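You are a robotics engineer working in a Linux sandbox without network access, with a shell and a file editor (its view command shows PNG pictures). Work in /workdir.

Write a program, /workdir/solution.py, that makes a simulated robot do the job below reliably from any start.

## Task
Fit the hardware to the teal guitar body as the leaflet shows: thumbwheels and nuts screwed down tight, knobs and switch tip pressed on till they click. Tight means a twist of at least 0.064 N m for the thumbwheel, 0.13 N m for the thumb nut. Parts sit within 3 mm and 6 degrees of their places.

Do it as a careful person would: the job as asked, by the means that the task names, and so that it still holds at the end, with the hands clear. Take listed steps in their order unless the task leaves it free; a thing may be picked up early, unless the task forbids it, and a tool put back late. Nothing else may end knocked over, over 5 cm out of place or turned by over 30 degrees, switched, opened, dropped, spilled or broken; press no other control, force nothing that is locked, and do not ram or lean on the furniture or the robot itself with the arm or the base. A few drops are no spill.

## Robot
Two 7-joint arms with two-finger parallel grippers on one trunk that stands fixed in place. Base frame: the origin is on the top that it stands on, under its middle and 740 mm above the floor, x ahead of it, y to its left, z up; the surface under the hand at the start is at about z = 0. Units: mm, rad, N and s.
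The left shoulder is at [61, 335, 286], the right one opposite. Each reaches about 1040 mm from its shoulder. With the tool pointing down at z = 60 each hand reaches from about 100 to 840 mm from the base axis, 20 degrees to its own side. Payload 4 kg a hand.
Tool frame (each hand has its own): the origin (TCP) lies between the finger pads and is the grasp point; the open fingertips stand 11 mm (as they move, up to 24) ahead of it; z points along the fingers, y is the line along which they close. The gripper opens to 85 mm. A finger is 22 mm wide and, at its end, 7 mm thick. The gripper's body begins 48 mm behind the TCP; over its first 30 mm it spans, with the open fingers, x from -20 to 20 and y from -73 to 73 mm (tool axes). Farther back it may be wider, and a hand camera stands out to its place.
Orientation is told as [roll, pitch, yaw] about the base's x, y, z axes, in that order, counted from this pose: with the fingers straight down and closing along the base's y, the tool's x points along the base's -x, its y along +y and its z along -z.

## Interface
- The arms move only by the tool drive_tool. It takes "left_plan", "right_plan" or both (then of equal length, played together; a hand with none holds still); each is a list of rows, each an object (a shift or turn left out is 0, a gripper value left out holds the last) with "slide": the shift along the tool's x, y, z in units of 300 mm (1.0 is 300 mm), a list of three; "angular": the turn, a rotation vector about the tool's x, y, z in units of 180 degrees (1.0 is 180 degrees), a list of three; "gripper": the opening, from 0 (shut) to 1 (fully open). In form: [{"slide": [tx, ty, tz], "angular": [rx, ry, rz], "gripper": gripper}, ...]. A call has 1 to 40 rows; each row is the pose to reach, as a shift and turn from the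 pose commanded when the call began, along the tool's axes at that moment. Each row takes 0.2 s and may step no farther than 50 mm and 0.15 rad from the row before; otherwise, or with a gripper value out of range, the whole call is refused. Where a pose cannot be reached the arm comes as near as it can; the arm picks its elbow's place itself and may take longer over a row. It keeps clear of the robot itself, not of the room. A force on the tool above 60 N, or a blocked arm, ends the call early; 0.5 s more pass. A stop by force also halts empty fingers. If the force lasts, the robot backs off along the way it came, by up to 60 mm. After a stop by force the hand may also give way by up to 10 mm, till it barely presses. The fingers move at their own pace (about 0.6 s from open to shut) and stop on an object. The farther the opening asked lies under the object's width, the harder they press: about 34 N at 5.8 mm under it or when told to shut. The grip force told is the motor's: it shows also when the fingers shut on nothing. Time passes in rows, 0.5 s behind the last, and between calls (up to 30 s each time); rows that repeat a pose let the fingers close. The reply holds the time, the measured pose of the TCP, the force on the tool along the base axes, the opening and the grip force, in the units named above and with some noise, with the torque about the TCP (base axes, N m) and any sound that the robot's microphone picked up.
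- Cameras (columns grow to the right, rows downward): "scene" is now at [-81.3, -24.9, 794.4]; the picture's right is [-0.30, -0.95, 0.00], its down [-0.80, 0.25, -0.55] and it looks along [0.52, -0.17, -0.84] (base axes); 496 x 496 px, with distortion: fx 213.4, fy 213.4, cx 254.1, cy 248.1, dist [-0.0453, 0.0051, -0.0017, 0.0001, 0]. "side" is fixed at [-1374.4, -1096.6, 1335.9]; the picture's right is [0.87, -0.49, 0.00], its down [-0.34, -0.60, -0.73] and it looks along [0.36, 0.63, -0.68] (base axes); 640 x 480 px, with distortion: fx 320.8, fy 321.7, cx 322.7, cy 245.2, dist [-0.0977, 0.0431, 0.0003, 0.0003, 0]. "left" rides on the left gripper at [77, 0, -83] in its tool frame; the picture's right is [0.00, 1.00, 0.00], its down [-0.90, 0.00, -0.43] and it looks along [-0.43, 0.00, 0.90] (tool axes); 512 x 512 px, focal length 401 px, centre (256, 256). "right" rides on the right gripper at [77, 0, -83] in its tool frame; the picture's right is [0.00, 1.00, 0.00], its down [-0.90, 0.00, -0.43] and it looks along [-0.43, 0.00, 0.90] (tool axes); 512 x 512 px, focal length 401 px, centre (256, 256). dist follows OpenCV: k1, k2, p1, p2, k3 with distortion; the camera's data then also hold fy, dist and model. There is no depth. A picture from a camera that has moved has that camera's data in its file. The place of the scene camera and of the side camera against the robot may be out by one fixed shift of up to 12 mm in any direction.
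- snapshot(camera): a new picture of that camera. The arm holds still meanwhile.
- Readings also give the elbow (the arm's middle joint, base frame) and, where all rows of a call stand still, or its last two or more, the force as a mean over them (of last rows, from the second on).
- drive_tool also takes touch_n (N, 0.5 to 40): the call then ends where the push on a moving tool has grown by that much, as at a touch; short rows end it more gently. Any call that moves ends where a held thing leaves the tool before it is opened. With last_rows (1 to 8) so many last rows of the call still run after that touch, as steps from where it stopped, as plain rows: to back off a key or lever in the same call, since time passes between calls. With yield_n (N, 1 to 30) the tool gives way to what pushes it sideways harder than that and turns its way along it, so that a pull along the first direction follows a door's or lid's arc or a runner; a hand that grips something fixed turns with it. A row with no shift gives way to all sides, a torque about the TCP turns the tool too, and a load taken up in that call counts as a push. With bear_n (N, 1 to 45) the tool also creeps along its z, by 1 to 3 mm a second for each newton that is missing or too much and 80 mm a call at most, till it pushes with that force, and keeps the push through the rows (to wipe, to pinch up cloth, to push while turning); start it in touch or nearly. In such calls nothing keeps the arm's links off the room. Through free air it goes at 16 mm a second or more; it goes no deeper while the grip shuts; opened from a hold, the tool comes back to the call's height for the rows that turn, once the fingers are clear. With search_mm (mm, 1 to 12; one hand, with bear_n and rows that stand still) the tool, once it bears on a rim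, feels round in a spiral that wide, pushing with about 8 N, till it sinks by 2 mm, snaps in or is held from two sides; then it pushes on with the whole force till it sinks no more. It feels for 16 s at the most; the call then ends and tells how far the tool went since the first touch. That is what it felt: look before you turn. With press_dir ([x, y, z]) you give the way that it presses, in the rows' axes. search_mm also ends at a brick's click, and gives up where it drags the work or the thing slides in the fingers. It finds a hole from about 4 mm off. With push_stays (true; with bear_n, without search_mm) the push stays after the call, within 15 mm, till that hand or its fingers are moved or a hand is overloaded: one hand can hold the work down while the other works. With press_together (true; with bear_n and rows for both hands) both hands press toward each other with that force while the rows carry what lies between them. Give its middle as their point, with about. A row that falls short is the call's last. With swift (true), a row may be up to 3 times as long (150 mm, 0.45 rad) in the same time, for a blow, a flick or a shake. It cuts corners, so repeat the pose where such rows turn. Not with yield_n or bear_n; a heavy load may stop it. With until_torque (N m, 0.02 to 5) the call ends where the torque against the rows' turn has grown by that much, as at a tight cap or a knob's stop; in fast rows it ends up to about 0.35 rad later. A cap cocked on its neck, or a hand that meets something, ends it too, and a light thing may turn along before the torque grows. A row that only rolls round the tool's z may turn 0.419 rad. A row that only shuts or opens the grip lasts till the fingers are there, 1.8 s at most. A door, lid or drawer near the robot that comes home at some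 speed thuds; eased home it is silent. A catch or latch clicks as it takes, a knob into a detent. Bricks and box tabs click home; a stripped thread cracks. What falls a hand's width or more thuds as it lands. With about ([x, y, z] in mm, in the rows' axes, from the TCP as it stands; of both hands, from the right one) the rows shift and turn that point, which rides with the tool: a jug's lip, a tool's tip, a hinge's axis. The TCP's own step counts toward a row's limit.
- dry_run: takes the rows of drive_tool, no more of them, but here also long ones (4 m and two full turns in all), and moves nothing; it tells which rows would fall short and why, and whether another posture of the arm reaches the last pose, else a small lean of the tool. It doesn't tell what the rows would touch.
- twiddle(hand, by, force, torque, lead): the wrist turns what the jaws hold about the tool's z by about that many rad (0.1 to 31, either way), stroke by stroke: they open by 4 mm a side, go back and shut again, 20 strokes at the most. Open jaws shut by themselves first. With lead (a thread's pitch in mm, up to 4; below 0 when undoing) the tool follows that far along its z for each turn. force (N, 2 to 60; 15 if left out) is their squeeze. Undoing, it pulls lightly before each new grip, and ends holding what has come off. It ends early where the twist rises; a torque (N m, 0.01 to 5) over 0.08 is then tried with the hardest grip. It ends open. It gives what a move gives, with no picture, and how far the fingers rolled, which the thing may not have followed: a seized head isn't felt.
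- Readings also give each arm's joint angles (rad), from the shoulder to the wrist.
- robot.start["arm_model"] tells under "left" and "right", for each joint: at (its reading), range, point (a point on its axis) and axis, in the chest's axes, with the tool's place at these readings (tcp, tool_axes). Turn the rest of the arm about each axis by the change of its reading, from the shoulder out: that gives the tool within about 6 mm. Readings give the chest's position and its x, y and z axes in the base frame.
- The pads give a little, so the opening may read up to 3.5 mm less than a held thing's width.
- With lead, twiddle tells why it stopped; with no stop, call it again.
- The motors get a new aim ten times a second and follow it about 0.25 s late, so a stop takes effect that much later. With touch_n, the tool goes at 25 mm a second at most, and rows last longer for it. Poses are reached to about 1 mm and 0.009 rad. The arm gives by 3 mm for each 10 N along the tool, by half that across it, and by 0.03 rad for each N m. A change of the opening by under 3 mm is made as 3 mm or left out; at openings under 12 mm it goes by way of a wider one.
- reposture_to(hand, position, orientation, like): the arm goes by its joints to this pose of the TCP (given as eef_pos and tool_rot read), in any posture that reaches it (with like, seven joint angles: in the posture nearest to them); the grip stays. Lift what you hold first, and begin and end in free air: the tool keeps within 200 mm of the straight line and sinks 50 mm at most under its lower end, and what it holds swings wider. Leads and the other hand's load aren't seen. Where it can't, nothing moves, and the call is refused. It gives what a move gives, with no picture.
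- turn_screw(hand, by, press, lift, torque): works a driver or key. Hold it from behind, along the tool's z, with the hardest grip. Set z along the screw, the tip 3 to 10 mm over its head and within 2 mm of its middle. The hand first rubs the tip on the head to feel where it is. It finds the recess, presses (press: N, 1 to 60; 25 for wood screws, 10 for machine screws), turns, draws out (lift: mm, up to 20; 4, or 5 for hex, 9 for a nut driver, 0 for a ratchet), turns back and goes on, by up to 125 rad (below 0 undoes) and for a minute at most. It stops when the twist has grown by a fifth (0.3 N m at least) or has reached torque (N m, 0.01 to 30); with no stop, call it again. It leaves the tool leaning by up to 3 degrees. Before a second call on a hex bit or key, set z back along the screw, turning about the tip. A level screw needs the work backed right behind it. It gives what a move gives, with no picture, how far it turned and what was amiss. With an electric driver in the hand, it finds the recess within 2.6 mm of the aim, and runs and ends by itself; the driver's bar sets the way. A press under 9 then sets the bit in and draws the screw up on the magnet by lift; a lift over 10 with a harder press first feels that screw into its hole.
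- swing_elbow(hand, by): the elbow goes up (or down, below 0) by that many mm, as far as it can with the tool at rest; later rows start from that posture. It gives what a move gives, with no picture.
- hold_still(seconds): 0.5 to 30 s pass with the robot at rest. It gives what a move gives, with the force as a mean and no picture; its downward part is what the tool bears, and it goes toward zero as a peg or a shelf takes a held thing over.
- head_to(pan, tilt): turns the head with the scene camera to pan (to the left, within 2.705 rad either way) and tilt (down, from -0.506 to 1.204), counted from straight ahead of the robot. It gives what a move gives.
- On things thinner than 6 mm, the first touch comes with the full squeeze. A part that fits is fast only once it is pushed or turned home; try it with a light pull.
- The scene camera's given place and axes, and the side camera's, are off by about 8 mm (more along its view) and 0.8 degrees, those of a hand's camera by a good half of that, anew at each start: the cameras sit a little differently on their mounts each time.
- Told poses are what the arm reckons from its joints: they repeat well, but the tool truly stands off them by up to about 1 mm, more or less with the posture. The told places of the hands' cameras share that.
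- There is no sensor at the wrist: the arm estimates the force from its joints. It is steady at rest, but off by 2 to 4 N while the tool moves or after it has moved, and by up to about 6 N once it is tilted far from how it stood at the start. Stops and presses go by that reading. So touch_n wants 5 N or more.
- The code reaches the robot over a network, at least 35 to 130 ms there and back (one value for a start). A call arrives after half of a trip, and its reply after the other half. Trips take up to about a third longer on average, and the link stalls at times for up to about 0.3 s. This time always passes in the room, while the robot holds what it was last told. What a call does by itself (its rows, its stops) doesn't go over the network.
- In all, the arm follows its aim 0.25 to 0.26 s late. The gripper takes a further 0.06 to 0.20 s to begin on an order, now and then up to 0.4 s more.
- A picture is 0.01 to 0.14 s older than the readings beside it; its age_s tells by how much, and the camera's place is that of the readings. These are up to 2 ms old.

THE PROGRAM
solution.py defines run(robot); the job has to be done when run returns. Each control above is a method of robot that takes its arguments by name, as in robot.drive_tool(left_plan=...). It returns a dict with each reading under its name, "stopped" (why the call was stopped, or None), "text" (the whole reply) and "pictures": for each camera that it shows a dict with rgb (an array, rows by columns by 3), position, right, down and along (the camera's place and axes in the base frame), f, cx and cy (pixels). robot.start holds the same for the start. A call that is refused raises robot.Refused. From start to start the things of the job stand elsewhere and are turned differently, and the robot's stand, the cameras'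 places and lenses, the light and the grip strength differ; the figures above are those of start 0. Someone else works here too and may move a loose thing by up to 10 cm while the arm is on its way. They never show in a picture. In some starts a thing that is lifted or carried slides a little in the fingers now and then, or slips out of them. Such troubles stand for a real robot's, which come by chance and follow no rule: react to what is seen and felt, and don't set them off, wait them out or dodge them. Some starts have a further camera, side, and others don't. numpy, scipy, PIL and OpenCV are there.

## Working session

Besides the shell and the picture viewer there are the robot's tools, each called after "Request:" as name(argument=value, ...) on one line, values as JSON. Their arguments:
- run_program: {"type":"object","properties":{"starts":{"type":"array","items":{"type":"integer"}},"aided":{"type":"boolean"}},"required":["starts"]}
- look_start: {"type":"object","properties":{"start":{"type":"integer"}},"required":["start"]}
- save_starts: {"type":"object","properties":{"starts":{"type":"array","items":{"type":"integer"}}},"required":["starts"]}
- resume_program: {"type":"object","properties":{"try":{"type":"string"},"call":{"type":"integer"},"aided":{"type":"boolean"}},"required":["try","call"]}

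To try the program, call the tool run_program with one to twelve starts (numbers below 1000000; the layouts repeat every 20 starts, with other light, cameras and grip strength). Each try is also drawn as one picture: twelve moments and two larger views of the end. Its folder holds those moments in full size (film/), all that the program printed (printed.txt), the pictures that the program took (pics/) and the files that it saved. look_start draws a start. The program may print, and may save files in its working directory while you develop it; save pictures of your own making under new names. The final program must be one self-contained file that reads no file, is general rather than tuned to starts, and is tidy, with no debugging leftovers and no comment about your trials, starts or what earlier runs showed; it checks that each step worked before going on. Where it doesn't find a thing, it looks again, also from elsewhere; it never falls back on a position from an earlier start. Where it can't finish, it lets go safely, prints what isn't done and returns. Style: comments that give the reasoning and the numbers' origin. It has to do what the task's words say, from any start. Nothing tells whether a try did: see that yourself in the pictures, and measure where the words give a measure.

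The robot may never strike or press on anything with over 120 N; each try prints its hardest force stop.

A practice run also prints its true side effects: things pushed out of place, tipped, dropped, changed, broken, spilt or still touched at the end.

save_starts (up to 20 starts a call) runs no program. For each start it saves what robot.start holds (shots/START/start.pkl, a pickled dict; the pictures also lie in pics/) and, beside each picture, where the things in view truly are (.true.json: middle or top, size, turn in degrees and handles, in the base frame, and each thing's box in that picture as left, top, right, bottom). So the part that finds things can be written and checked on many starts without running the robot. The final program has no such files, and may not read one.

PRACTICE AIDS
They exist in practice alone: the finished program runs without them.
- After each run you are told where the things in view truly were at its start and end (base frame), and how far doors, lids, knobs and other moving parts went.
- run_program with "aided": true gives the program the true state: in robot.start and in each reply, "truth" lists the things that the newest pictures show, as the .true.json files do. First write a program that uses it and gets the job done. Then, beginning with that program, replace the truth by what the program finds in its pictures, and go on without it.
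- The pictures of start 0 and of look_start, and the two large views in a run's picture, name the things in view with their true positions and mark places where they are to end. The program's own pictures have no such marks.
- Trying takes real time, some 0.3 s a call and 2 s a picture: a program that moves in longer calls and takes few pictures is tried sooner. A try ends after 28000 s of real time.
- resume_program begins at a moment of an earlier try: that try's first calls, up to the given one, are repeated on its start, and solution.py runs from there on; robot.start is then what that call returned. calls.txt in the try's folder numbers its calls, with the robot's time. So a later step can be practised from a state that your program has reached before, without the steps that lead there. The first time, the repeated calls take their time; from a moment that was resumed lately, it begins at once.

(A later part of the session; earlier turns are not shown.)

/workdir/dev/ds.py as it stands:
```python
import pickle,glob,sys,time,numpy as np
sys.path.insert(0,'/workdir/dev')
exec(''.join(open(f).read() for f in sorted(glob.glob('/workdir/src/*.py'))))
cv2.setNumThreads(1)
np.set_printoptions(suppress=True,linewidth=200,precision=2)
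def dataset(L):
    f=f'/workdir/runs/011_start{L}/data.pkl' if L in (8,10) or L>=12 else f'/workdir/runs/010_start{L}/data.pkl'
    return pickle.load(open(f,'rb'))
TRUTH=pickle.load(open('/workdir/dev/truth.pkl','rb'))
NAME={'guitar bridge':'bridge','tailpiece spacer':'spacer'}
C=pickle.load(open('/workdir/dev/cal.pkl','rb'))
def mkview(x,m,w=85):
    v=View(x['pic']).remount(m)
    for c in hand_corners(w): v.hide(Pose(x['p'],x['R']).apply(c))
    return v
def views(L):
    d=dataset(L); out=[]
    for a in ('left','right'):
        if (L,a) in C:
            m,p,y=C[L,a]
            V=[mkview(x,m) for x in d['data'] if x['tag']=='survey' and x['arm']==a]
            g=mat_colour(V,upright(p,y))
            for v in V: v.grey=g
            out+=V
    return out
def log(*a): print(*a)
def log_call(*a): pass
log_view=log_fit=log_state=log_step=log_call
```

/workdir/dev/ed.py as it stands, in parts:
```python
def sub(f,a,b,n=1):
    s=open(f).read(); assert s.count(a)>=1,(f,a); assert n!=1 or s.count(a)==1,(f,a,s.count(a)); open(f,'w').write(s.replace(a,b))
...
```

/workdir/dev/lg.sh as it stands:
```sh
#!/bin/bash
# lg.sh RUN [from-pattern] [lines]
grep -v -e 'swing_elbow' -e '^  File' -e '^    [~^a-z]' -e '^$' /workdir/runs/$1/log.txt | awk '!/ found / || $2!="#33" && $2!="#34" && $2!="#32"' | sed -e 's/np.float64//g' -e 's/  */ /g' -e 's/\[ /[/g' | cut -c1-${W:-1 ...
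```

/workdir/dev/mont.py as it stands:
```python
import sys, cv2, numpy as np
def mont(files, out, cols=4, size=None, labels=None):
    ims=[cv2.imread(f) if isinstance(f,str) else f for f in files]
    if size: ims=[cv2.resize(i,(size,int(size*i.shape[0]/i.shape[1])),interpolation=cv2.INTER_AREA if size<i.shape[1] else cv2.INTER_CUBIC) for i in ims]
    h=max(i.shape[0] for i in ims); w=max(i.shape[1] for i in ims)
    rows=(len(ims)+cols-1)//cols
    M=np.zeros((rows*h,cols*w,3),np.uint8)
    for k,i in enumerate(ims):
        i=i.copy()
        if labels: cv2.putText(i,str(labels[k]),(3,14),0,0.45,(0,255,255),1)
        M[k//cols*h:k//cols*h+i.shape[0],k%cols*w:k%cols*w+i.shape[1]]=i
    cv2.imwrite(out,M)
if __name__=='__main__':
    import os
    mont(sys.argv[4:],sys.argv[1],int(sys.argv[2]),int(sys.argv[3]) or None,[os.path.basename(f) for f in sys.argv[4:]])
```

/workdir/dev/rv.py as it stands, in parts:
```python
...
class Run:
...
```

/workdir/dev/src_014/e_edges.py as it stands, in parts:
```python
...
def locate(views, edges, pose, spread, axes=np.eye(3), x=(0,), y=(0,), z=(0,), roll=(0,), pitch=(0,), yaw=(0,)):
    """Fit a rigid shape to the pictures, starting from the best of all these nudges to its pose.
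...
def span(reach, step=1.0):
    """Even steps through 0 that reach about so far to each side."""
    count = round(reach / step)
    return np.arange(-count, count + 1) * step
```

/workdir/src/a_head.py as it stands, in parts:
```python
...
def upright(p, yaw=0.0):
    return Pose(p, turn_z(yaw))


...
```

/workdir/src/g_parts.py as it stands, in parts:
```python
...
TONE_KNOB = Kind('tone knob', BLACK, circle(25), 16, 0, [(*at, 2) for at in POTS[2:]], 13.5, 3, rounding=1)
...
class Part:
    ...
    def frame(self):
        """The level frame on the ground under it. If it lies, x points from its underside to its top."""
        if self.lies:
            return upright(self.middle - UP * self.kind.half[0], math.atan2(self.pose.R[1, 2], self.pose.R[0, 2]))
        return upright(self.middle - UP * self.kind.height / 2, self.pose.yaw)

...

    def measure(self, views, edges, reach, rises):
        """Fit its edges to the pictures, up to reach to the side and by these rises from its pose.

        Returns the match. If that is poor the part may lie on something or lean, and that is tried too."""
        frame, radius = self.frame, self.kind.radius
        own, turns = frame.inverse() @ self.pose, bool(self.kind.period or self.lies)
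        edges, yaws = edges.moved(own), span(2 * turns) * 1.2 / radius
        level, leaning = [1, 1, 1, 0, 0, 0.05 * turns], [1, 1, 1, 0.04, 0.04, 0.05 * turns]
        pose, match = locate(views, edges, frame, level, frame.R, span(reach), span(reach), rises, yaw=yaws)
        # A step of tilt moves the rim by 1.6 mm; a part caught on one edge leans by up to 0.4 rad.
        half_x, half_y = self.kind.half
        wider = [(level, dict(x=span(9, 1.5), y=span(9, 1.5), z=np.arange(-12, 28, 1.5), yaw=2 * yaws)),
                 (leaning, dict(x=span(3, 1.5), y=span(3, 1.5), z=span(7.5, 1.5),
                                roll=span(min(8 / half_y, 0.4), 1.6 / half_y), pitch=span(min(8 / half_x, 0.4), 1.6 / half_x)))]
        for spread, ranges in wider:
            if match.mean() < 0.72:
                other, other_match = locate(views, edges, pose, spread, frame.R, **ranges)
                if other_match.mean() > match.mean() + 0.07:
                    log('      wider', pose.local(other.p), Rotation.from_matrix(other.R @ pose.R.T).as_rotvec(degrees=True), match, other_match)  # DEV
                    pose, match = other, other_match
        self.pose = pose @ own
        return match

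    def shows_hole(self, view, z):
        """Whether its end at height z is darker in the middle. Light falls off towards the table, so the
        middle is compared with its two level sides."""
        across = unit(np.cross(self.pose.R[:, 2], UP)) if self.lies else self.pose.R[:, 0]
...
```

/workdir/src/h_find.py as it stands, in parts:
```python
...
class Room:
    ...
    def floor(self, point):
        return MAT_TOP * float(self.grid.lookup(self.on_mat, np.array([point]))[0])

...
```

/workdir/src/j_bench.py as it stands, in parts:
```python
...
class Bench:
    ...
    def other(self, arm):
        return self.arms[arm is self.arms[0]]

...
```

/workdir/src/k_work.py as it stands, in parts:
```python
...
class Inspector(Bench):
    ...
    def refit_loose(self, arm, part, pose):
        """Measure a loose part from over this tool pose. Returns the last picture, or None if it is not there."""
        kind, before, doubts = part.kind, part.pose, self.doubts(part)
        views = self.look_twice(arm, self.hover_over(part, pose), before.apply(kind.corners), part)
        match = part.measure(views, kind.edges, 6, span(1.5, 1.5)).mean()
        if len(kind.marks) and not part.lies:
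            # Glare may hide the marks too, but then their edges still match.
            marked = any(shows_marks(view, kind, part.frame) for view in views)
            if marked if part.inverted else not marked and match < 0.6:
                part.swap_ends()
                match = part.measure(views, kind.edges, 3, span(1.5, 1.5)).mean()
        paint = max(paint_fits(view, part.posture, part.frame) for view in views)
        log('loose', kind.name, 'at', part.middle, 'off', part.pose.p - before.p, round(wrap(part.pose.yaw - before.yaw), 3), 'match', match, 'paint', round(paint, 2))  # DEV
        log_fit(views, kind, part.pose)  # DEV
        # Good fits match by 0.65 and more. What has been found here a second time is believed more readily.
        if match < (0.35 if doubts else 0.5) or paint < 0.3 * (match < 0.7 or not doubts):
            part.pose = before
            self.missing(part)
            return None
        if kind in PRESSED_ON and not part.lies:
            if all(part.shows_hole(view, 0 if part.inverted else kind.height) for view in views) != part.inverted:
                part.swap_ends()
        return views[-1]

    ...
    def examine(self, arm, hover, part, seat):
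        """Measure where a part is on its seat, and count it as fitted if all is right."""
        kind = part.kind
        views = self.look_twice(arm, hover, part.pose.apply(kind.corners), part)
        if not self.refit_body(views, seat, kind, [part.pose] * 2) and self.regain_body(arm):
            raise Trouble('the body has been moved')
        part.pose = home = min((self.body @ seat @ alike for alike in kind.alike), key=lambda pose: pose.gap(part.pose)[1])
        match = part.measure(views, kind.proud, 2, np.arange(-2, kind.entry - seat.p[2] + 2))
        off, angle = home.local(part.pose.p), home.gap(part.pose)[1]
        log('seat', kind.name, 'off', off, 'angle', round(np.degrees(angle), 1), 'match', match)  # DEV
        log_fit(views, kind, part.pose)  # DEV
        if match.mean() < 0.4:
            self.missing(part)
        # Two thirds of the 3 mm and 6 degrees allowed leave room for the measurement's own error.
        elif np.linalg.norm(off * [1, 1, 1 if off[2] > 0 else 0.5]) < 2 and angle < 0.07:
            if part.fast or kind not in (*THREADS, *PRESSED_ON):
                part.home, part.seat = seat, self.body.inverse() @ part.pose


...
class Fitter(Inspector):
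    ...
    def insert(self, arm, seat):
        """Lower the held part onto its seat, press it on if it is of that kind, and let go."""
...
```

```bash
cd /workdir; cat dev/rv.py dev/ed.py dev/t_knob4.py; dev/lg.sh 015_start2 | grep -E 'knob' | head -40
```

```text
"""Views of a run: R=load('012_start9'); R[n] is a View."""
from ds import *
import json,os
from mont import mont
def stream(f):
    out=[]
    if not os.path.exists(f): return out
    with open(f,'rb') as h:
        while True:
            try: out.append(pickle.load(h))
            except EOFError: return out
class Run:
    def __init__(s,name):
        s.d=glob.glob('/workdir/runs/'+name+'*')[0] if not os.path.isdir('/workdir/runs/'+name) else '/workdir/runs/'+name
        s.meta={m['n']:m for m in stream(s.d+'/views.pkl')}
        s.fits=stream(s.d+'/fits.pkl')
        s.state=pickle.load(open(s.d+'/state.pkl','rb')) if os.path.exists(s.d+'/state.pkl') else None
        s.files=[(f,json.load(open(f[:-3]+'json'))) for f in sorted(glob.glob(s.d+'/pics/*.png'),key=lambda f:int(os.path.basename(f).split('_')[0])) if ('left' in f or 'right' in f) and not os.path.basename(f).startswith('000_')]
    def file(s,n):
        m=s.meta[n]
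        if n<=len(s.files) and np.linalg.norm(np.array(s.files[n-1][1]['position'])-m['told'][0])<0.3: return s.files[n-1][0]
        c=[(np.linalg.norm(np.array(j['position'])-m['told'][0])+0.001*abs(k+1-n),f) for k,(f,j) in enumerate(s.files)]
        d,f=min(c); assert d<1,('no picture',n); return f
    def __getitem__(s,n):
        m=s.meta[n]; p,R=m['told']
        v=View(dict(rgb=cv2.imread(s.file(n))[...,::-1],position=p,right=R[:,0],down=R[:,1],along=R[:,2],f=m['focal'][0],fy=m['focal'][1],cx=m['centre'][0],cy=m['centre'][1]))
        k=int(m['arm']=='right')
        v.remount(m['mount'] if np.any(m['mount']) or not s.state else s.state['mounts'][k]); v.grey=m['grey'] if m['grey'] is not None or not s.state else s.state['greys'][k]
        v.tool=Pose(*m['tool']); v.n=n; v.meta=m
        for c in hand_corners(m['w']): v.hide(v.tool.apply(c))
        return v
KINDS={k.name:k for k in LEAFLET_ORDER}
def crop(v,at,half=60,zoom=4,edges=(),gamma=1.0):
    c=v.project(np.array(at,float)); x0,y0=int(c[0])-half,int(c[1])-half
    im=(255*(v.rgb[...,::-1]/255)**gamma).astype(np.uint8)
    M=np.array([[zoom,0,-x0*zoom+(zoom-1)/2],[0,zoom,-y0*zoom+(zoom-1)/2]],float)
    im=cv2.warpAffine(im,M,(2*half*zoom,)*2,flags=cv2.INTER_CUBIC)
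    for e,col in zip(edges,[(0,0,255),(0,255,0),(255,0,255)]):
        for p in v.project(e.points[e.seen_from(v.camera.p)]):
            q=M@[p[0],p[1],1]; cv2.circle(im,(int(round(q[0])),int(round(q[1]))),1,col,-1)
    cv2.putText(im,'#%d'%v.n,(3,14),0,0.5,(0,255,255),1)
    return im

class Fake:
    """Enough of a robot for planning."""
    class Refused(Exception): pass
    start={f'{n}_{k}':v for n in('left','right') for k,v in (('eef_pos',[0,0,0]),('tool_rot',[0,0,0]),('gripper_width',85))}
    start['pictures']={n:dict(rgb=np.zeros((512,512,3)),position=[0,0,0],right=[1,0,0],down=[0,1,0],along=[0,0,1],f=401,cx=256,cy=256) for n in ('left','right')}
def set_pose(arm,pose,w=None):
    r=arm.reply=dict(arm.reply); n=arm.name
    r[n+'_eef_pos']=pose.p; r[n+'_tool_rot']=Rotation.from_matrix(pose.R@np.diag([-1.,1,-1])).as_euler('xyz')
    r[n+'_joint angles']=arm.joints_for(pose); r[n+'_elbow']=arm.elbow_for(pose)[1]; arm.aim=pose
    if w is not None: r[n+'_gripper_width']=w
def offline(b):
    for a in b.arms:
        a.can_follow=lambda rows:True; a.raise_elbow=lambda:None; a.settle=lambda:None
        def drive(rows,opening=None,a=a,**o): set_pose(a,rows[-1],opening); a.last=rows
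        a.drive=drive
    return b
def from_survey(R):
    b=Fitter(Fake); s=R.state; b.body=Pose(*s['body']); b.parts=[Part(KINDS[k],Pose(p,Rm)) for k,p,Rm in s['parts']]
    b.overviews=[R[n] for n in R.meta if R.meta[n]['grey'] is None]
    for a,m,g in zip(b.arms,s['mounts'],s['greys']): a.mount=m; a.grey=g; set_pose(a,a.parking()); a.parked=True
    b.first_views=list(b.overviews); b.origins=[p.prism() for p in b.parts]; b.map_room(); return offline(b)

def from_step(R,n):
    """The state at the last step that began at or before picture n."""
    s=[s for s in stream(R.d+'/steps.pkl') if s['n']<=n][-1]; b=from_survey(R); P=lambda x:x and Pose(*x)
    def part(d):
        p=Part(KINDS[d['kind']],P(d['pose'])); p.ends_known=d['ends_known']; p.fast=d['fast']; p.seat=P(d['seat']); p.home=None if d['home'] is None else p.kind.seats[d['home']]; return p
    extra=len(s['overviews'])>len(b.overviews)
    b.body=P(s['body']); b.parts=[part(d) for d in s['parts']]; b.phantoms=[part(d) for d in s['phantoms']]; b.failures=[P(x) for x in s['failures']]; b.plank=[Prism(p,t,.5) for p,t in s['plank']]
    if extra: b.overviews=[R[k] for k in s['overviews']]; b.map_room()
    for a,d in zip(b.arms,s['arms']):
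        a.reply=d['reply']; a.aim=P(d['aim']); a.parked=d['parked']; a.load=None if d['load'] is None else b.parts[d['load']]; a.held=P(d['held']); a.holding=d['holding']
    b.kind=KINDS[s['kind']]; b.seat=b.kind.seats[s['seat']]
    return b
def sub(f,a,b,n=1):
    s=open(f).read(); assert s.count(a)>=1,(f,a); assert n!=1 or s.count(a)==1,(f,a,s.count(a)); open(f,'w').write(s.replace(a,b))
def between(f,a,b,new):
    s=open(f).read(); i=s.index(a); j=s.index(b,i) if b else len(s); open(f,'w').write(s[:i]+new+s[j:])
exec(open('dev/t_knob2.py').read().split('print(len(data))')[0])
R=Run('012_start9'); data+=[('x','volume',[R[101],R[102]],np.array([551.2,361.5,0]),0),('x','volume',[R[107],R[108]],np.array([512.5,418.2,0]),2)]
for r,di,hi in [(1,22,16),(1.5,22,16),(1.5,22.5,16),(2,22,16),(2,21.5,16),(1.5,21.5,16),(1.5,22,15.5)]:
    E=solid(circle(25),0,16,r)+rim(circle(di),hi); out={}
    for name,k,views,p,fl in data:
        pose,m=locate(views,E,upright([p[0],p[1],fl]),[1,1,1,0,0,0],x=span(3),y=span(3),z=span(1.5,1.5))
        out.setdefault(k,[]).append((pose.p[2]-fl,m.mean()))
    for k,v in out.items():
        v=np.array(v); print(r,di,hi,k,'z',v[:,0].round(1),'mean %.2f sd %.2f'%(v[:,0].mean(),v[:,0].std()),'match',v[:,1].mean().round(3))
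 737 #69 === drill tone knob drop
 754 #71 loose tone knob at [314.04 252.41 6.16] off [-1.54 -0.53 -3.84] -0.0 match 0.6 paint 1.0
 764 #73 loose tone knob at [314.63 253.77 8.66] off [0.59 1.36 -1.34] 0.0 match 0.64 paint 1.0
 819 #75 seek tone knob [(0.5, 280.0, 296.0, 9.0), (0.38, 276.0, 301.0, 13.0), (0.33, 530.0, 199.0, 13.0)]
 843 #79 seek tone knob [(0.52, 508.0, 82.0, 14.0), (0.48, 508.0, 69.0, 14.0), (0.47, 266.0, 300.0, 11.0)]
 880 #83 seek tone knob [(0.52, 508.0, 82.0, 14.0), (0.49, 509.0, -283.0, 14.0), (0.49, 508.0, 69.0, 14.0)]
 906 #87 seek tone knob [(0.52, 508.0, 81.0, 14.0), (0.5, 510.0, -297.0, 14.0), (0.5, 267.0, 300.0, 13.0)]
 929 #91 seek tone knob [(0.51, 508.0, 81.0, 14.0), (0.49, 510.0, -297.0, 13.0), (0.49, 508.0, 69.0, 14.0)]
 958 #95 seek tone knob [(0.7, 268.0, 300.0, 14.0), (0.49, 510.0, -298.0, 13.0), (0.47, 510.0, -289.0, 14.0)]
 958 #95 found tone knob [268.17 299.94 14.61] -0.26 lies 0.7
 958 #95 --- tone knob [-113. -106. 2.]
 976 #97 loose tone knob at [268.3 300.04 13.2 ] off [0.2 0.23 -2.1 ] 1.21 match 0.65 paint 1.0
 976 #97 --- tone knob [-113. -106. 2.]
 976 #97 move tone knob right cost 2.76 w 25.22 lean 0.84 from [268.3 300.04 14.61] to [300. 279.99 2. ]
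 1003 #99 loose tone knob at [266.57 300.44 13.74] off [-1.74 0.35 -0.87] 0.01 match 0.61 paint 1.0
 1018 #100 held tone knob [-0.04 -0.01 -0.02] [0. 0.11 -0. ] [0.82] | [-0.11 -0.05 -0.08] [-0. 0.97 0. ] [0.8] |
 1024 #100 --- tone knob [-113. -106. 2.]
 1024 #100 move tone knob right cost 0.22 w 25.22 lean 0.0 from [299.54 280.88 10. ] to [243.66 125.18 47.64]
 1036 #102 loose tone knob at [299.53 278.8 6.23] off [-0.01 -2.08 -3.77] 0.0 match 0.62 paint 1.0
 1036 #102 --- tone knob [-113. -106. 2.]
 1036 #102 move tone knob right cost 0.22 w 25.22 lean 0.0 from [299.53 278.8 10. ] to [243.66 125.18 47.64]
 1048 #104 loose tone knob at [299.82 280.22 8.64] off [0.3 1.42 -1.36] 0.0 match 0.67 paint 1.0
 1064 #105 held tone knob [-0.18 -0.59 -1.22] [0. -0.07 0. ] [0.78] | [-0.26 -0.53 -1.18] [-0. -0.65 0. ] [0.77] |
 1070 #105 drill done tone knob [155.73 -20.46 8. ]
```

```bash
cd /workdir; cat dev/t_f.py; python dev/t_f.py 015_start2 71 73 102 104
```

```text
"""t_f.py run n n ...: the logged fits that end at these pictures."""
import sys; sys.path.insert(0,'/workdir/dev')
from rv import *
R=Run(sys.argv[1]); ims=[]
for last in sys.argv[2:]:
    f=[f for f in R.fits if f[0][-1]==int(last)][-1]; pose=Pose(f[1],f[2]); k=KINDS[f[3]]
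    for n in f[0]:
        v=R[n]; h=int(np.clip(1.5*401*(k.radius+4)/np.linalg.norm(v.camera.p-pose.p),50,200))
        ims.append(cv2.resize(crop(v,pose.apply(UP*k.height/2),h,max(2,200//h),[k.edges.moved(pose)],.7),(400,400)))
w=min(4,len(ims)); ims+=[ims[0]*0]*(-len(ims)%w)
cv2.imwrite('/workdir/dev/v/m.png',np.vstack([np.hstack(ims[k:k+w]) for k in range(0,len(ims),w)]))
```

View /workdir/dev/v/m.png

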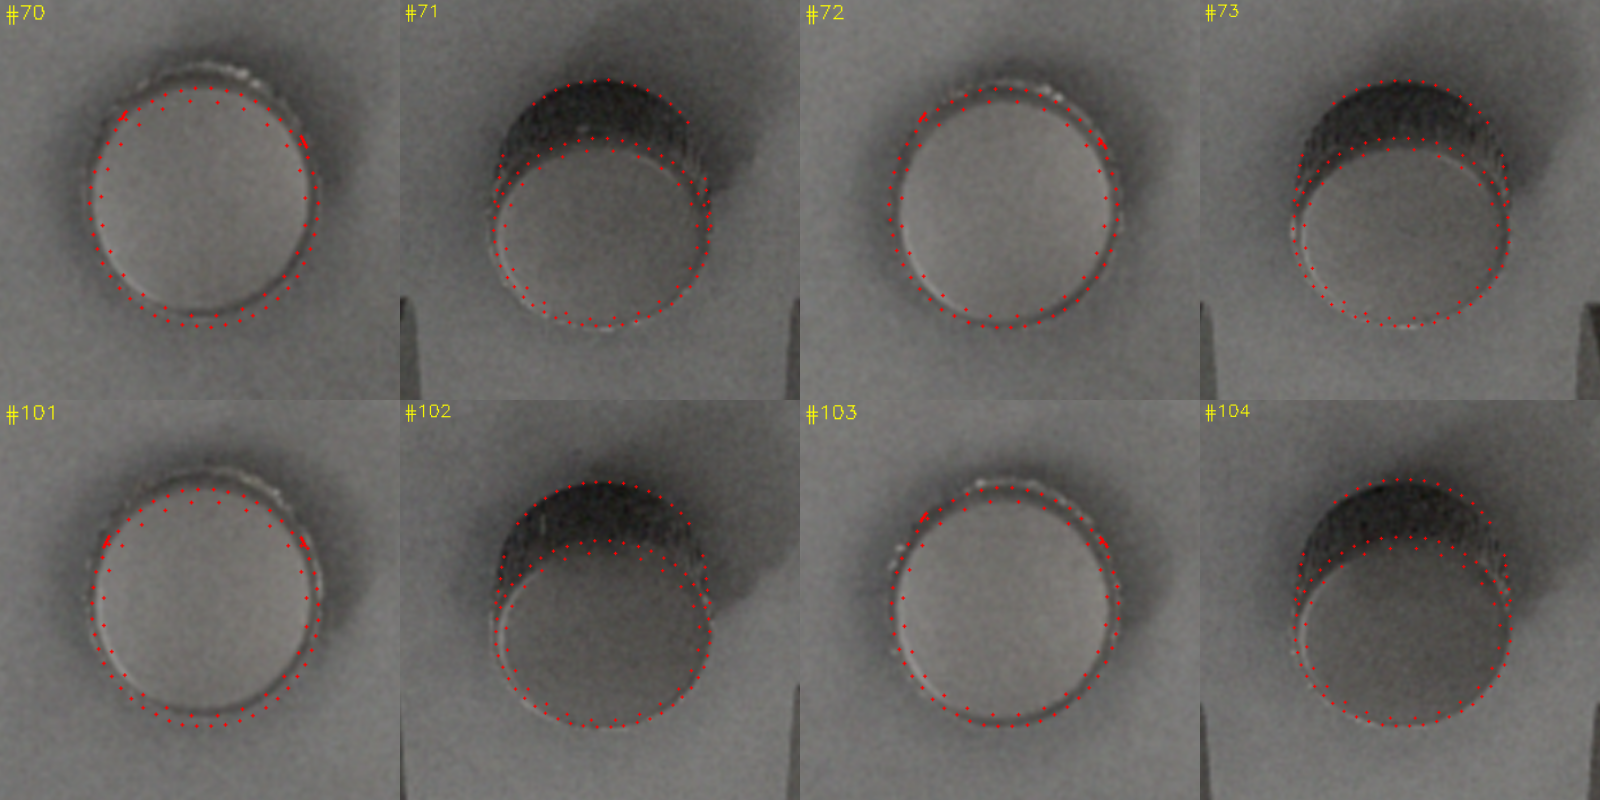

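```bash
cd /workdir; cat > /tmp/e.py <<'EOF'
import sys; sys.path.insert(0,'/workdir/dev')
from ed import *
f='src/g_parts.py'
sub(f,'''    def measure(self, views, edges, reach, rises):
        """Fit its edges to the pictures, up to reach to the side and by these rises from its pose.
''','''    def measure(self, views, edges, reach, rises, floor):
        """Fit its edges to the pictures, up to reach to the side and by these rises from its pose.
''')
sub(f,'''                    pose, match = other, other_match
        self.pose = pose @ own
''','''                    pose, match = other, other_match
        if pose.p[2] < floor - 2:
            # Nothing sinks into what it rests on: one of two edges that run close together was taken for the other.
            pose, match = locate(views, edges, upright([*pose.p[:2], floor], pose.yaw), np.multiply(level, [1, 1, 0, 0, 0, 1]),
                                 frame.R, span(4, 0.5), span(4, 0.5))
        self.pose = pose @ own
''')
f='src/k_work.py'
sub(f,'''        match = part.measure(views, kind.edges, 6, span(1.5, 1.5)).mean()''','''        floor = self.room.floor(part.middle)
        match = part.measure(views, kind.edges, 6, span(1.5, 1.5), floor).mean()''')
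sub(f,'''part.measure(views, kind.edges, 3, span(1.5, 1.5)).mean()''','''part.measure(views, kind.edges, 3, span(1.5, 1.5), floor).mean()''')
sub(f,'''np.arange(-2, kind.entry - seat.p[2] + 2))''','''np.arange(-2, kind.entry - seat.p[2] + 2), home.p[2] - 1)''')
EOF
python /tmp/e.py
cat > dev/t_pin.py <<'EOF'
import sys; sys.path.insert(0,'/workdir/dev')
from rv import *
R=Run('015_start2')
for ns,p in (((70,71),(315.6,252.9,2)),((72,73),(314,252.4,2)),((101,102),(299.5,280.9,2)),((103,104),(299.5,278.8,2))):
    part=Part(TONE_KNOB,upright(p)); m=part.measure([R[n] for n in ns],TONE_KNOB.edges,6,span(1.5,1.5),2.0); print(part.pose.p,m)
EOF
python dev/t_pin.py; dev/build.sh dev ""
```

```text
[314.64 254.07   2.  ] [0.66 0.6 ]
[314.64 253.79   0.88] [0.64 0.64]
[299.98 280.24   0.59] [0.7  0.56]
[299.79 280.23   0.62] [0.73 0.6 ]
2358 solution.py
```

Request:
run_program(starts=[20,21,22,27,29,30,31,32,33,34,37,39])

```text
start 20: the program ran to its end; ended at 3422 s after 2075 calls; force stops 6, the hardest at 72 N; side effects: none; picture: runs/016_start20/film.png
truly, at the start (base frame, mm): tailpiece spacer middle [461.0, 319.0, 6.0], turned -39.0 degrees; guitar bridge middle [140.0, 172.0, 7.0], turned 22.0 degrees; tailpiece middle [505.0, 156.0, 8.0], turned -102.0 degrees; neck pickup middle [247.0, -450.0, 13.0], turned 56.0 degrees; pickup ring middle [276.0, -547.0, 6.0], turned -90.0 degrees; bridge pickup middle [363.0, -374.0, 13.0], turned -17.0 degrees; pickup ring middle [425.0, -483.0, 6.0], turned 90.0 degrees; pickguard middle [540.0, -418.0, 14.0], turned -88.0 degrees; switch ring middle [543.0, -519.0, 14.0], turned -88.0 degrees; thumbwheel middle [352.0, 159.0, 6.0], turned -35.0 degrees; thumbwheel middle [357.0, 286.0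, 6.0], turned 158.0 degrees; thumb nut middle [252.0, 211.0, 8.0], turned -153.0 degrees; thumb nut middle [402.0, 160.0, 8.0], turned -138.0 degrees; volume knob middle [236.0, 141.0, 10.0], turned 156.0 degrees; volume knob middle [561.0, 224.0, 8.0], turned 147.0 degrees; tone knob middle [67.0, 224.0, 8.0], turned 11.0 degrees
truly, at the end (base frame, mm): tailpiece spacer middle [308.0, 3.0, 50.0], turned 155.0 degrees; guitar bridge middle [349.0, -47.0, 63.0], turned -90.0 degrees; tailpiece middle [349.0, 3.0, 60.0], turned 90.0 degrees; neck pickup middle [350.0, -185.0, 45.0], turned 90.0 degrees; pickup ring middle [350.0, -185.0, 50.0], turned 90.0 degrees; bridge pickup middle [349.0, -88.0, 45.0], turned 90.0 degrees; pickup ring middle [349.0, -88.0, 50.0], turned -90.0 degrees; pickguard middle [549.0, -420.0, 24.0], turned -88.0 degrees; switch ring middle [433.0, -240.0, 48.0], turned -37.0 degrees; thumbwheel middle [312.0, -47.0, 52.0], turned -112.0 degrees; thumb nut middle [390.0, 3.0, 72.0], turned 157.0 degrees; thumb nut middle [308.0, 3.0, 72.0], turned -161.0 degrees; volume knob middle [251.0, -75.0, 56.0], turned 139.0 degrees; volume knob middle [233.0, -25.0, 56.0], turned 102.0 degrees; tone knob middle [281.0, 60.0, 56.0], turned -96.0 degrees; tone knob middle [243.0, 25.0, 56.0], turned 91.0 degrees
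The thumbwheel is not at [353. 159.]; looking for it.
Trying again: the fingers shut to 13 mm on a pickguard of 45 mm.
The pickguard is not at [ 541. -418.]; looking for it.
The pickguard is not at [ 678. -653.]; looking for it.
The pickguard is not at [616. 675.]; looking for it.
Trying again: no hand had room to take a pickguard.
The pickguard is not at [ 679. -656.]; looking for it.
Trying again: the left arm was stopped on its way: stopped in row 5 (left hand): the force on the tool passed its limit at 68 N (the readings are from after the stop); the commanded pose is now the measured one.
Trying again: the left arm was stopped on its way: stopped in row 5 (left hand): the force on the tool passed its limit at 66 N (the readings are from after the stop); the commanded pose is now the measured one.
Trying again: the left arm was stopped on its way: stopped in row 5 (left hand): the force on the tool passed its limit at 71 N (the readings are from after the stop); the commanded pose is now the measured one.
Trying again: the left arm was stopped on its way: stopped in row 5 (left hand): the force on the tool passed its limit at 72 N (the readings are from after the stop); the commanded pose is now the measured one.
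Trying again: the left arm was stopped on its way: stopped in row 4 (left hand): the force on the tool passed its limit at 70 N (the readings are from after the stop); the commanded pose is now the measured one.
gave up the left arm was stopped on its way: stopped in row 5 (left hand): the force on the tool passed its limit at 69 N (the readings are from after the stop); the commanded pose is now the measured one
Not done: pickguard, switch ring, switch tip, tone knob, tone knob, volume knob, volume knob.
Trying again: the tone knob has left the fingers.
Not done: pickguard.

start 21: the program ran to its end; ended at 3795 s after 2433 calls; force stops 0; side effects: none; picture: runs/016_start21/film.png
truly, at the start (base frame, mm): tailpiece spacer middle [337.0, 274.0, 6.0], turned -114.0 degrees; guitar bridge middle [440.0, 170.0, 9.0], turned -109.0 degrees; tailpiece middle [203.0, 175.0, 8.0], turned 172.0 degrees; neck pickup middle [270.0, -475.0, 13.0], turned -104.0 degrees; pickup ring middle [291.0, -402.0, 6.0], turned -90.0 degrees; bridge pickup middle [92.0, -441.0, 11.0], turned -162.0 degrees; pickup ring middle [573.0, -462.0, 4.0], turned 19.0 degrees; pickguard middle [415.0, -463.0, 16.0], turned -99.0 degrees; switch ring middle [399.0, -563.0, 16.0], turned -99.0 degrees; thumbwheel middle [325.0, 233.0, 6.0], turned -139.0 degrees; thumbwheel middle [349.0, 329.0, 6.0], turned 127.0 degrees; thumb nut middle [587.0, 180.0, 6.0], turned -2.0 degrees; thumb nut middle [522.0, 266.0, 7.0], turned 39.0 degrees; volume knob middle [354.0, 149.0, 10.0], turned -90.0 degrees; volume knob middle [260.0, 329.0, 10.0], turned -27.0 degrees; tone knob middle [269.0, 277.0, 10.0], turned 88.0 degrees
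truly, at the end (base frame, mm): guitar bridge middle [349.0, -47.0, 63.0], turned -91.0 degrees; tailpiece middle [349.0, 3.0, 60.0], turned -91.0 degrees; neck pickup middle [350.0, -185.0, 45.0], turned -90.0 degrees; pickup ring middle [349.0, -185.0, 50.0], turned -90.0 degrees; bridge pickup middle [348.0, -89.0, 45.0], turned -90.0 degrees; pickup ring middle [348.0, -88.0, 50.0], turned 90.0 degrees; pickguard middle [275.0, -169.0, 54.0], turned -89.0 degrees; switch ring middle [433.0, -239.0, 48.0], turned 37.0 degrees; thumbwheel middle [386.0, -47.0, 52.0], turned 85.0 degrees; thumb nut middle [390.0, 3.0, 72.0], turned -114.0 degrees; thumb nut middle [308.0, 3.0, 72.0], turned 4.0 degrees; volume knob middle [251.0, -75.0, 56.0], turned -90.0 degrees; volume knob middle [233.0, -25.0, 56.0], turned -43.0 degrees; tone knob middle [243.0, 25.0, 56.0], turned 77.0 degrees; tone knob middle [281.0, 60.0, 56.0], turned 14.0 degrees; valve cage middle [301.0, 650.0, 114.0], turned -90.0 degrees
Trying again: the tailpiece has left the fingers.
Trying again: the neck pickup has left the fingers.
The neck pickup is not at [ 255. -542.]; looking for it.
Trying again: the pickup ring cannot be brought to its seat in this grip.
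Trying again: the pickup ring cannot be brought to its seat in this grip.
Trying again: the pickup ring cannot be brought to its seat in this grip.
Trying again: the pickup ring cannot be brought to its seat in this grip.
Trying again: the switch tip has left the fingers.
Trying again: no switch tip is to be seen on the bench.
Trying again: no switch tip is to be seen on the bench.
Trying again: no switch tip is to be seen on the bench.
Trying again: no switch tip is to be seen on the bench.
Trying again: no switch tip is to be seen on the bench.
Trying again: no switch tip is to be seen on the bench.
gave up no switch tip is to be seen on the bench
Not done: switch tip, tone knob, tone knob, volume knob, volume knob.
Not done: switch tip.

start 22: the program did not end by itself; ended at 1896 s after 1186 calls; force stops 0; side effects: none; picture: runs/016_start22/film.png
truly, at the start (base frame, mm): tailpiece spacer middle [399.0, 245.0, 6.0], turned 63.0 degrees; guitar bridge middle [379.0, 436.0, 9.0], turned -94.0 degrees; tailpiece middle [405.0, 293.0, 8.0], turned 102.0 degrees; neck pickup middle [254.0, -449.0, 13.0], turned -34.0 degrees; pickup ring middle [598.0, -277.0, 4.0], turned 77.0 degrees; bridge pickup middle [408.0, -387.0, 13.0], turned 27.0 degrees; pickup ring middle [191.0, -336.0, 6.0], turned 41.0 degrees; pickguard middle [483.0, -294.0, 16.0], turned -90.0 degrees; switch ring middle [483.0, -395.0, 16.0], turned -90.0 degrees; thumbwheel middle [192.0, 442.0, 6.0], turned -174.0 degrees; thumbwheel middle [465.0, 243.0, 6.0], turned -167.0 degrees; thumb nut middle [560.0, 406.0, 6.0], turned -173.0 degrees; thumb nut middle [141.0, 143.0, 6.0], turned -155.0 degrees; volume knob middle [223.0, 296.0, 10.0], turned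 168.0 degrees; volume knob middle [259.0, 344.0, 10.0], turned 88.0 degrees; tone knob middle [327.0, 387.0, 10.0], turned 139.0 degrees
truly, at the end (base frame, mm): tailpiece spacer middle [208.0, 253.0, 6.0], turned -67.0 degrees; tailpiece spacer middle [399.0, 245.0, 6.0], turned 63.0 degrees; guitar bridge middle [379.0, 436.0, 9.0], turned -94.0 degrees; tailpiece middle [405.0, 293.0, 8.0], turned 102.0 degrees; neck pickup middle [254.0, -449.0, 13.0], turned -34.0 degrees; pickup ring middle [598.0, -277.0, 4.0], turned 77.0 degrees; bridge pickup middle [408.0, -387.0, 13.0], turned 27.0 degrees; pickup ring middle [191.0, -336.0, 6.0], turned 41.0 degrees; pickguard middle [483.0, -294.0, 16.0], turned -90.0 degrees; switch ring middle [483.0, -395.0, 16.0], turned -90.0 degrees; thumb nut middle [560.0, 406.0, 6.0], turned -173.0 degrees; thumb nut middle [141.0, 143.0, 6.0], turned -155.0 degrees; volume knob middle [223.0, 296.0, 10.0], turned 168.0 degrees; volume knob middle [259.0, 344.0, 10.0], turned 88.0 degrees; tone knob middle [327.0, 387.0, 10.0], turned 139.0 degrees; tone knob middle [316.0, 253.0, 10.0], turned 97.0 degrees
The bridge is not at [379. 436.]; looking for it.
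Trying again: no hand had room to take a bridge.
The bridge is not at [378. 436.]; looking for it.
Trying again: no hand had room to take a bridge.
The bridge is not at [389. 435.]; looking for it.
Trying again: no hand had room to take a bridge.
The bridge is not at [ 524. -100.]; looking for it.
Trying again: no hand had room to take a bridge.
The bridge is not at [358. 437.]; looking for it.
Trying again: no hand had room to take a bridge.
The bridge is not at [368. 436.]; looking for it.
Trying again: no hand had room to take a bridge.
The bridge is not at [389. 435.]; looking for it.
Trying again: no hand had room to take a bridge.

start 27: the program ran to its end; ended at 4382 s after 3021 calls; force stops 0; side effects: none; picture: runs/016_start27/film.png
truly, at the start (base frame, mm): tailpiece spacer middle [313.0, -53.0, 6.0], turned 30.0 degrees; tailpiece spacer middle [520.0, -122.0, 5.0], turned -101.0 degrees; guitar bridge middle [329.0, -154.0, 9.0], turned -118.0 degrees; tailpiece middle [109.0, -56.0, 6.0], turned -23.0 degrees; neck pickup middle [142.0, -638.0, 11.0], turned 160.0 degrees; pickup ring middle [251.0, -771.0, 6.0], turned 171.0 degrees; bridge pickup middle [409.0, -832.0, 13.0], turned -6.0 degrees; pickup ring middle [391.0, -660.0, 6.0], turned 100.0 degrees; pickguard middle [483.0, -694.0, 16.0], turned -90.0 degrees; switch ring middle [483.0, -795.0, 16.0], turned -90.0 degrees; thumbwheel middle [469.0, -86.0, 6.0], turned 147.0 degrees; thumbwheel middle [509.0, -48.0, 6.0], turned -86.0 degrees; thumb nut middle [239.0, -46.0, 8.0], turned -97.0 degrees; thumb nut middle [330.0, 40.0, 8.0], turned 85.0 degrees; volume knob middle [450.0, -164.0, 10.0], turned 64.0 degrees; volume knob middle [117.0, -227.0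, 8.0], turned 146.0 degrees
truly, at the end (base frame, mm): tailpiece spacer middle [306.0, -296.0, 50.0], turned 0.0 degrees; guitar bridge middle [348.0, -345.0, 63.0], turned -90.0 degrees; tailpiece middle [347.0, -296.0, 60.0], turned -90.0 degrees; neck pickup middle [347.0, -483.0, 45.0], turned -90.0 degrees; pickup ring middle [347.0, -484.0, 50.0], turned -90.0 degrees; bridge pickup middle [348.0, -386.0, 45.0], turned -90.0 degrees; pickup ring middle [348.0, -386.0, 50.0], turned 90.0 degrees; pickguard middle [510.0, -701.0, 11.0], turned -87.0 degrees; switch ring middle [432.0, -538.0, 48.0], turned -38.0 degrees; thumbwheel middle [310.0, -346.0, 52.0], turned -112.0 degrees; thumb nut middle [306.0, -296.0, 72.0], turned 93.0 degrees; thumb nut middle [388.0, -295.0, 72.0], turned 108.0 degrees; volume knob middle [249.0, -374.0, 57.0], turned 49.0 degrees; volume knob middle [231.0, -324.0, 56.0], turned 73.0 degrees; tone knob middle [241.0, -274.0, 56.0], turned 64.0 degrees; tone knob middle [279.0, -239.0, 56.0], turned -39.0 degrees
Trying again: the thumbwheel cannot be brought to its seat in this grip.
Trying again: the thumbwheel cannot be brought to its seat in this grip.
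The tailpiece is not at [109. -56.]; looking for it.
The thumb nut is not at [327.  42.]; looking for it.
Trying again: the pickup ring cannot be brought to its seat in this grip.
Trying again: the pickup ring cannot be brought to its seat in this grip.
Trying again: the fingers shut to 12 mm on a pickguard of 45 mm.
Trying again: the fingers shut to 10 mm on a pickguard of 47 mm.
The pickguard is not at [ 512. -701.]; looking for it.
Trying again: no hand had room to take a pickguard.
The pickguard is not at [ 511. -702.]; looking for it.
Trying again: no hand had room to take a pickguard.
The pickguard is not at [ 511. -705.]; looking for it.
Trying again: no hand had room to take a pickguard.
The pickguard is not at [ 510. -692.]; looking for it.
The pickguard is not at [ 511. -707.]; looking for it.
Trying again: no hand had room to take a pickguard.
The pickguard is not at [ 510. -692.]; looking for it.
The pickguard is not at [ 685. -952.]; looking for it.
Trying again: no pickguard is to be seen on the bench.
The pickguard is not at [ 511. -700.]; looking for it.
gave up no hand had room to take a pickguard
Not done: pickguard, switch ring, switch tip, tone knob, tone knob, volume knob, volume knob.
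The tone knob is not at [359. -53.]; looking for it.
Trying again: neither hand gets to [ 248. -372.   84.].
Trying again: neither hand gets to [ 248. -372.   84.].
Trying again: neither hand gets to [ 248. -372.   84.].
Trying again: neither hand gets to [ 248. -372.   84.].
Trying again: neither hand gets to [ 248. -372.   84.].
Trying again: neither hand gets to [ 248. -372.   84.].
Trying again: neither hand gets to [ 248. -372.   84.].
gave up neither hand gets to [ 248. -372.   84.]
Not done: pickguard, volume knob, volume knob.
Trying again: the left arm has no free way to [ 118. -227.   64.].
Not done: pickguard, volume knob.

start 29: the program ran to its end; ended at 4953 s after 3032 calls; force stops 0; side effects: none; picture: runs/016_start29/film.png
truly, at the start (base frame, mm): tailpiece spacer middle [374.0, 312.0, 6.0], turned -125.0 degrees; guitar bridge middle [326.0, 237.0, 9.0], turned -77.0 degrees; tailpiece middle [483.0, 271.0, 8.0], turned 79.0 degrees; neck pickup middle [205.0, -269.0, 13.0], turned -49.0 degrees; pickup ring middle [519.0, -474.0, 5.0], turned -125.0 degrees; bridge pickup middle [185.0, -444.0, 13.0], turned 75.0 degrees; pickup ring middle [379.0, -344.0, 6.0], turned 144.0 degrees; pickguard middle [536.0, -291.0, 15.0], turned -117.0 degrees; switch ring middle [490.0, -380.0, 17.0], turned -117.0 degrees; thumbwheel middle [264.0, 439.0, 6.0], turned -25.0 degrees; thumbwheel middle [282.0, 312.0, 6.0], turned -109.0 degrees; thumb nut middle [212.0, 379.0, 8.0], turned -142.0 degrees; thumb nut middle [449.0, 444.0, 8.0], turned 3.0 degrees; volume knob middle [551.0, 362.0, 8.0], turned -132.0 degrees; volume knob middle [512.0, 419.0, 10.0], turned 102.0 degrees; tone knob middle [107.0, 213.0, 8.0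], turned -19.0 degrees
truly, at the end (base frame, mm): tailpiece spacer middle [308.0, 103.0, 50.0], turned -29.0 degrees; guitar bridge middle [350.0, 54.0, 63.0], turned -90.0 degrees; tailpiece middle [349.0, 103.0, 60.0], turned 90.0 degrees; neck pickup middle [349.0, -85.0, 45.0], turned 91.0 degrees; pickup ring middle [519.0, -474.0, 5.0], turned -125.0 degrees; bridge pickup middle [350.0, 12.0, 45.0], turned -90.0 degrees; pickup ring middle [348.0, -85.0, 50.0], turned 90.0 degrees; pickguard middle [386.0, -198.0, 33.0], turned -71.0 degrees; switch ring middle [433.0, -139.0, 48.0], turned -82.0 degrees; thumbwheel middle [312.0, 53.0, 52.0], turned -131.0 degrees; thumb nut middle [390.0, 103.0, 72.0], turned -72.0 degrees; thumb nut middle [308.0, 103.0, 72.0], turned -44.0 degrees; volume knob middle [251.0, 25.0, 56.0], turned 168.0 degrees; volume knob middle [233.0, 75.0, 56.0], turned 15.0 degrees; tone knob middle [281.0, 160.0, 56.0], turned 10.0 degrees; tone knob middle [243.0, 125.0, 56.0], turned 140.0 degrees
Trying again: the right arm has no free way to [390. 103. 126.].
Trying again: the right arm has no free way to [390. 103. 126.].
The neck pickup is not at [ 204. -269.]; looking for it.
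The pickup ring is not at [ 519. -474.]; looking for it.
Trying again: no hand had room to take a pickup ring.
The pickup ring is not at [ 379. -344.]; looking for it.
Trying again: no hand had room to take a pickup ring.
The pickup ring is not at [ 519. -474.]; looking for it.
Trying again: no pickup ring is to be seen on the bench.
The pickup ring is not at [ 380. -344.]; looking for it.
Trying again: no hand had room to take a pickup ring.
The pickup ring is not at [ 380. -344.]; looking for it.
Trying again: no pickup ring is to be seen on the bench.
The pickup ring is not at [ 519. -474.]; looking for it.
Trying again: no hand had room to take a pickup ring.
The pickup ring is not at [ 519. -474.]; looking for it.
Trying again: no hand had room to take a pickup ring.
The pickup ring is not at [ 380. -344.]; looking for it.
gave up no hand had room to take a pickup ring
Not done: pickup ring, pickup ring, pickguard, switch ring, switch tip, tone knob, tone knob, volume knob, volume knob.
Trying again: the pickguard has left the fingers.
Trying again: the fingers shut to 0 mm on a pickguard of 47 mm.
Trying again: the fingers shut to 0 mm on a pickguard of 47 mm.
The pickguard is not at [ 388. -164.]; looking for it.
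The pickguard is not at [ 679. -558.]; looking for it.
Trying again: no hand had room to take a pickguard.
The pickguard is not at [ 382. -194.]; looking for it.
Trying again: no hand had room to take a pickguard.
The pickguard is not at [ 380. -193.]; looking for it.
Trying again: no hand had room to take a pickguard.
The pickguard is not at [ 679. -558.]; looking for it.
Trying again: no pickguard is to be seen on the bench.
The pickguard is not at [ 379. -193.]; looking for it.
gave up no hand had room to take a pickguard
Not done: pickup ring, pickguard, switch ring, switch tip, tone knob, tone knob, volume knob, volume knob.
Trying again: the right arm has no free way to [108. 212.  64.].
Not done: pickup ring, pickguard.

start 30: the program ran to its end; ended at 3632 s after 2000 calls; force stops 0; side effects: none; picture: runs/016_start30/film.png
truly, at the start (base frame, mm): guitar bridge middle [246.0, 96.0, 9.0], turned -99.0 degrees; tailpiece middle [484.0, 257.0, 8.0], turned -59.0 degrees; neck pickup middle [182.0, -418.0, 13.0], turned 60.0 degrees; pickup ring middle [287.0, -419.0, 6.0], turned -84.0 degrees; bridge pickup middle [148.0, -580.0, 13.0], turned 162.0 degrees; pickup ring middle [363.0, -552.0, 6.0], turned 39.0 degrees; pickguard middle [476.0, -440.0, 15.0], turned -87.0 degrees; switch ring middle [481.0, -541.0, 14.0], turned -87.0 degrees; thumbwheel middle [321.0, 102.0, 6.0], turned 137.0 degrees; thumbwheel middle [263.0, 155.0, 6.0], turned 89.0 degrees; thumb nut middle [15.0, 270.0, 6.0], turned -170.0 degrees; thumb nut middle [95.0, 70.0, 6.0], turned -112.0 degrees; volume knob middle [486.0, 173.0, 8.0], turned 170.0 degrees; tone knob middle [323.0, 273.0, 10.0], turned 44.0 degrees; tone knob middle [431.0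, 152.0, 10.0], turned 103.0 degrees; leaflet middle [576.0, -150.0, 133.0], turned -90.0 degrees
truly, at the end (base frame, mm): tailpiece spacer middle [258.0, -47.0, 50.0], turned 144.0 degrees; guitar bridge middle [300.0, -97.0, 63.0], turned -89.0 degrees; tailpiece middle [300.0, -47.0, 60.0], turned -90.0 degrees; neck pickup middle [299.0, -234.0, 45.0], turned 90.0 degrees; pickup ring middle [299.0, -235.0, 50.0], turned -90.0 degrees; bridge pickup middle [300.0, -138.0, 45.0], turned -90.0 degrees; pickup ring middle [363.0, -552.0, 6.0], turned 39.0 degrees; pickguard middle [226.0, -220.0, 54.0], turned -89.0 degrees; switch ring middle [384.0, -290.0, 48.0], turned 33.0 degrees; thumbwheel middle [262.0, -97.0, 52.0], turned 101.0 degrees; thumb nut middle [258.0, -47.0, 72.0], turned -162.0 degrees; volume knob middle [201.0, -125.0, 56.0], turned 113.0 degrees; volume knob middle [183.0, -75.0, 56.0], turned -78.0 degrees; tone knob middle [231.0, 10.0, 56.0], turned 119.0 degrees; tone knob middle [193.0, -25.0, 56.0], turned 118.0 degrees; valve cage middle [251.0, 600.0, 114.0], turned -90.0 degrees
The pickup ring is not at [ 362. -551.]; looking for it.
Trying again: no hand had room to take a pickup ring.
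The pickup ring is not at [ 288. -419.]; looking for it.
Trying again: no hand had room to take a pickup ring.
The pickup ring is not at [ 362. -551.]; looking for it.
Trying again: no pickup ring is to be seen on the bench.
The pickup ring is not at [ 286. -418.]; looking for it.
Trying again: no hand had room to take a pickup ring.
The pickup ring is not at [ 362. -552.]; looking for it.
Trying again: no hand had room to take a pickup ring.
The pickup ring is not at [ 286. -418.]; looking for it.
Trying again: no pickup ring is to be seen on the bench.
The pickup ring is not at [ 363. -551.]; looking for it.
Trying again: no hand had room to take a pickup ring.
The pickup ring is not at [ 363. -551.]; looking for it.
gave up no pickup ring is to be seen on the bench
Not done: pickup ring, pickup ring, pickguard, switch ring, switch tip, tone knob, tone knob, volume knob, volume knob.
Not done: pickup ring.

start 31: the program ran to its end; ended at 11364 s after 5115 calls; force stops 0; side effects: none; picture: runs/016_start31/film.png
truly, at the start (base frame, mm): guitar bridge middle [505.0, 425.0, 8.0], turned -29.0 degrees; tailpiece middle [291.0, 275.0, 8.0], turned -95.0 degrees; neck pickup middle [287.0, -471.0, 13.0], turned -143.0 degrees; pickup ring middle [407.0, -303.0, 6.0], turned -81.0 degrees; bridge pickup middle [127.0, -248.0, 11.0], turned 177.0 degrees; pickup ring middle [570.0, -424.0, 4.0], turned -32.0 degrees; pickguard middle [388.0, -415.0, 16.0], turned -69.0 degrees; switch ring middle [424.0, -510.0, 16.0], turned -69.0 degrees; thumbwheel middle [221.0, 376.0, 6.0], turned -37.0 degrees; thumb nut middle [451.0, 225.0, 8.0], turned -70.0 degrees; thumb nut middle [573.0, 235.0, 6.0], turned -111.0 degrees; volume knob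 middle [397.0, 290.0, 10.0], turned -12.0 degrees; volume knob middle [524.0, 277.0, 9.0], turned 33.0 degrees; tone knob middle [485.0, 338.0, 10.0], turned -91.0 degrees; tone knob middle [349.0, 342.0, 10.0], turned -26.0 degrees; guitar body middle [349.0, -49.0, 39.0], turned -90.0 degrees
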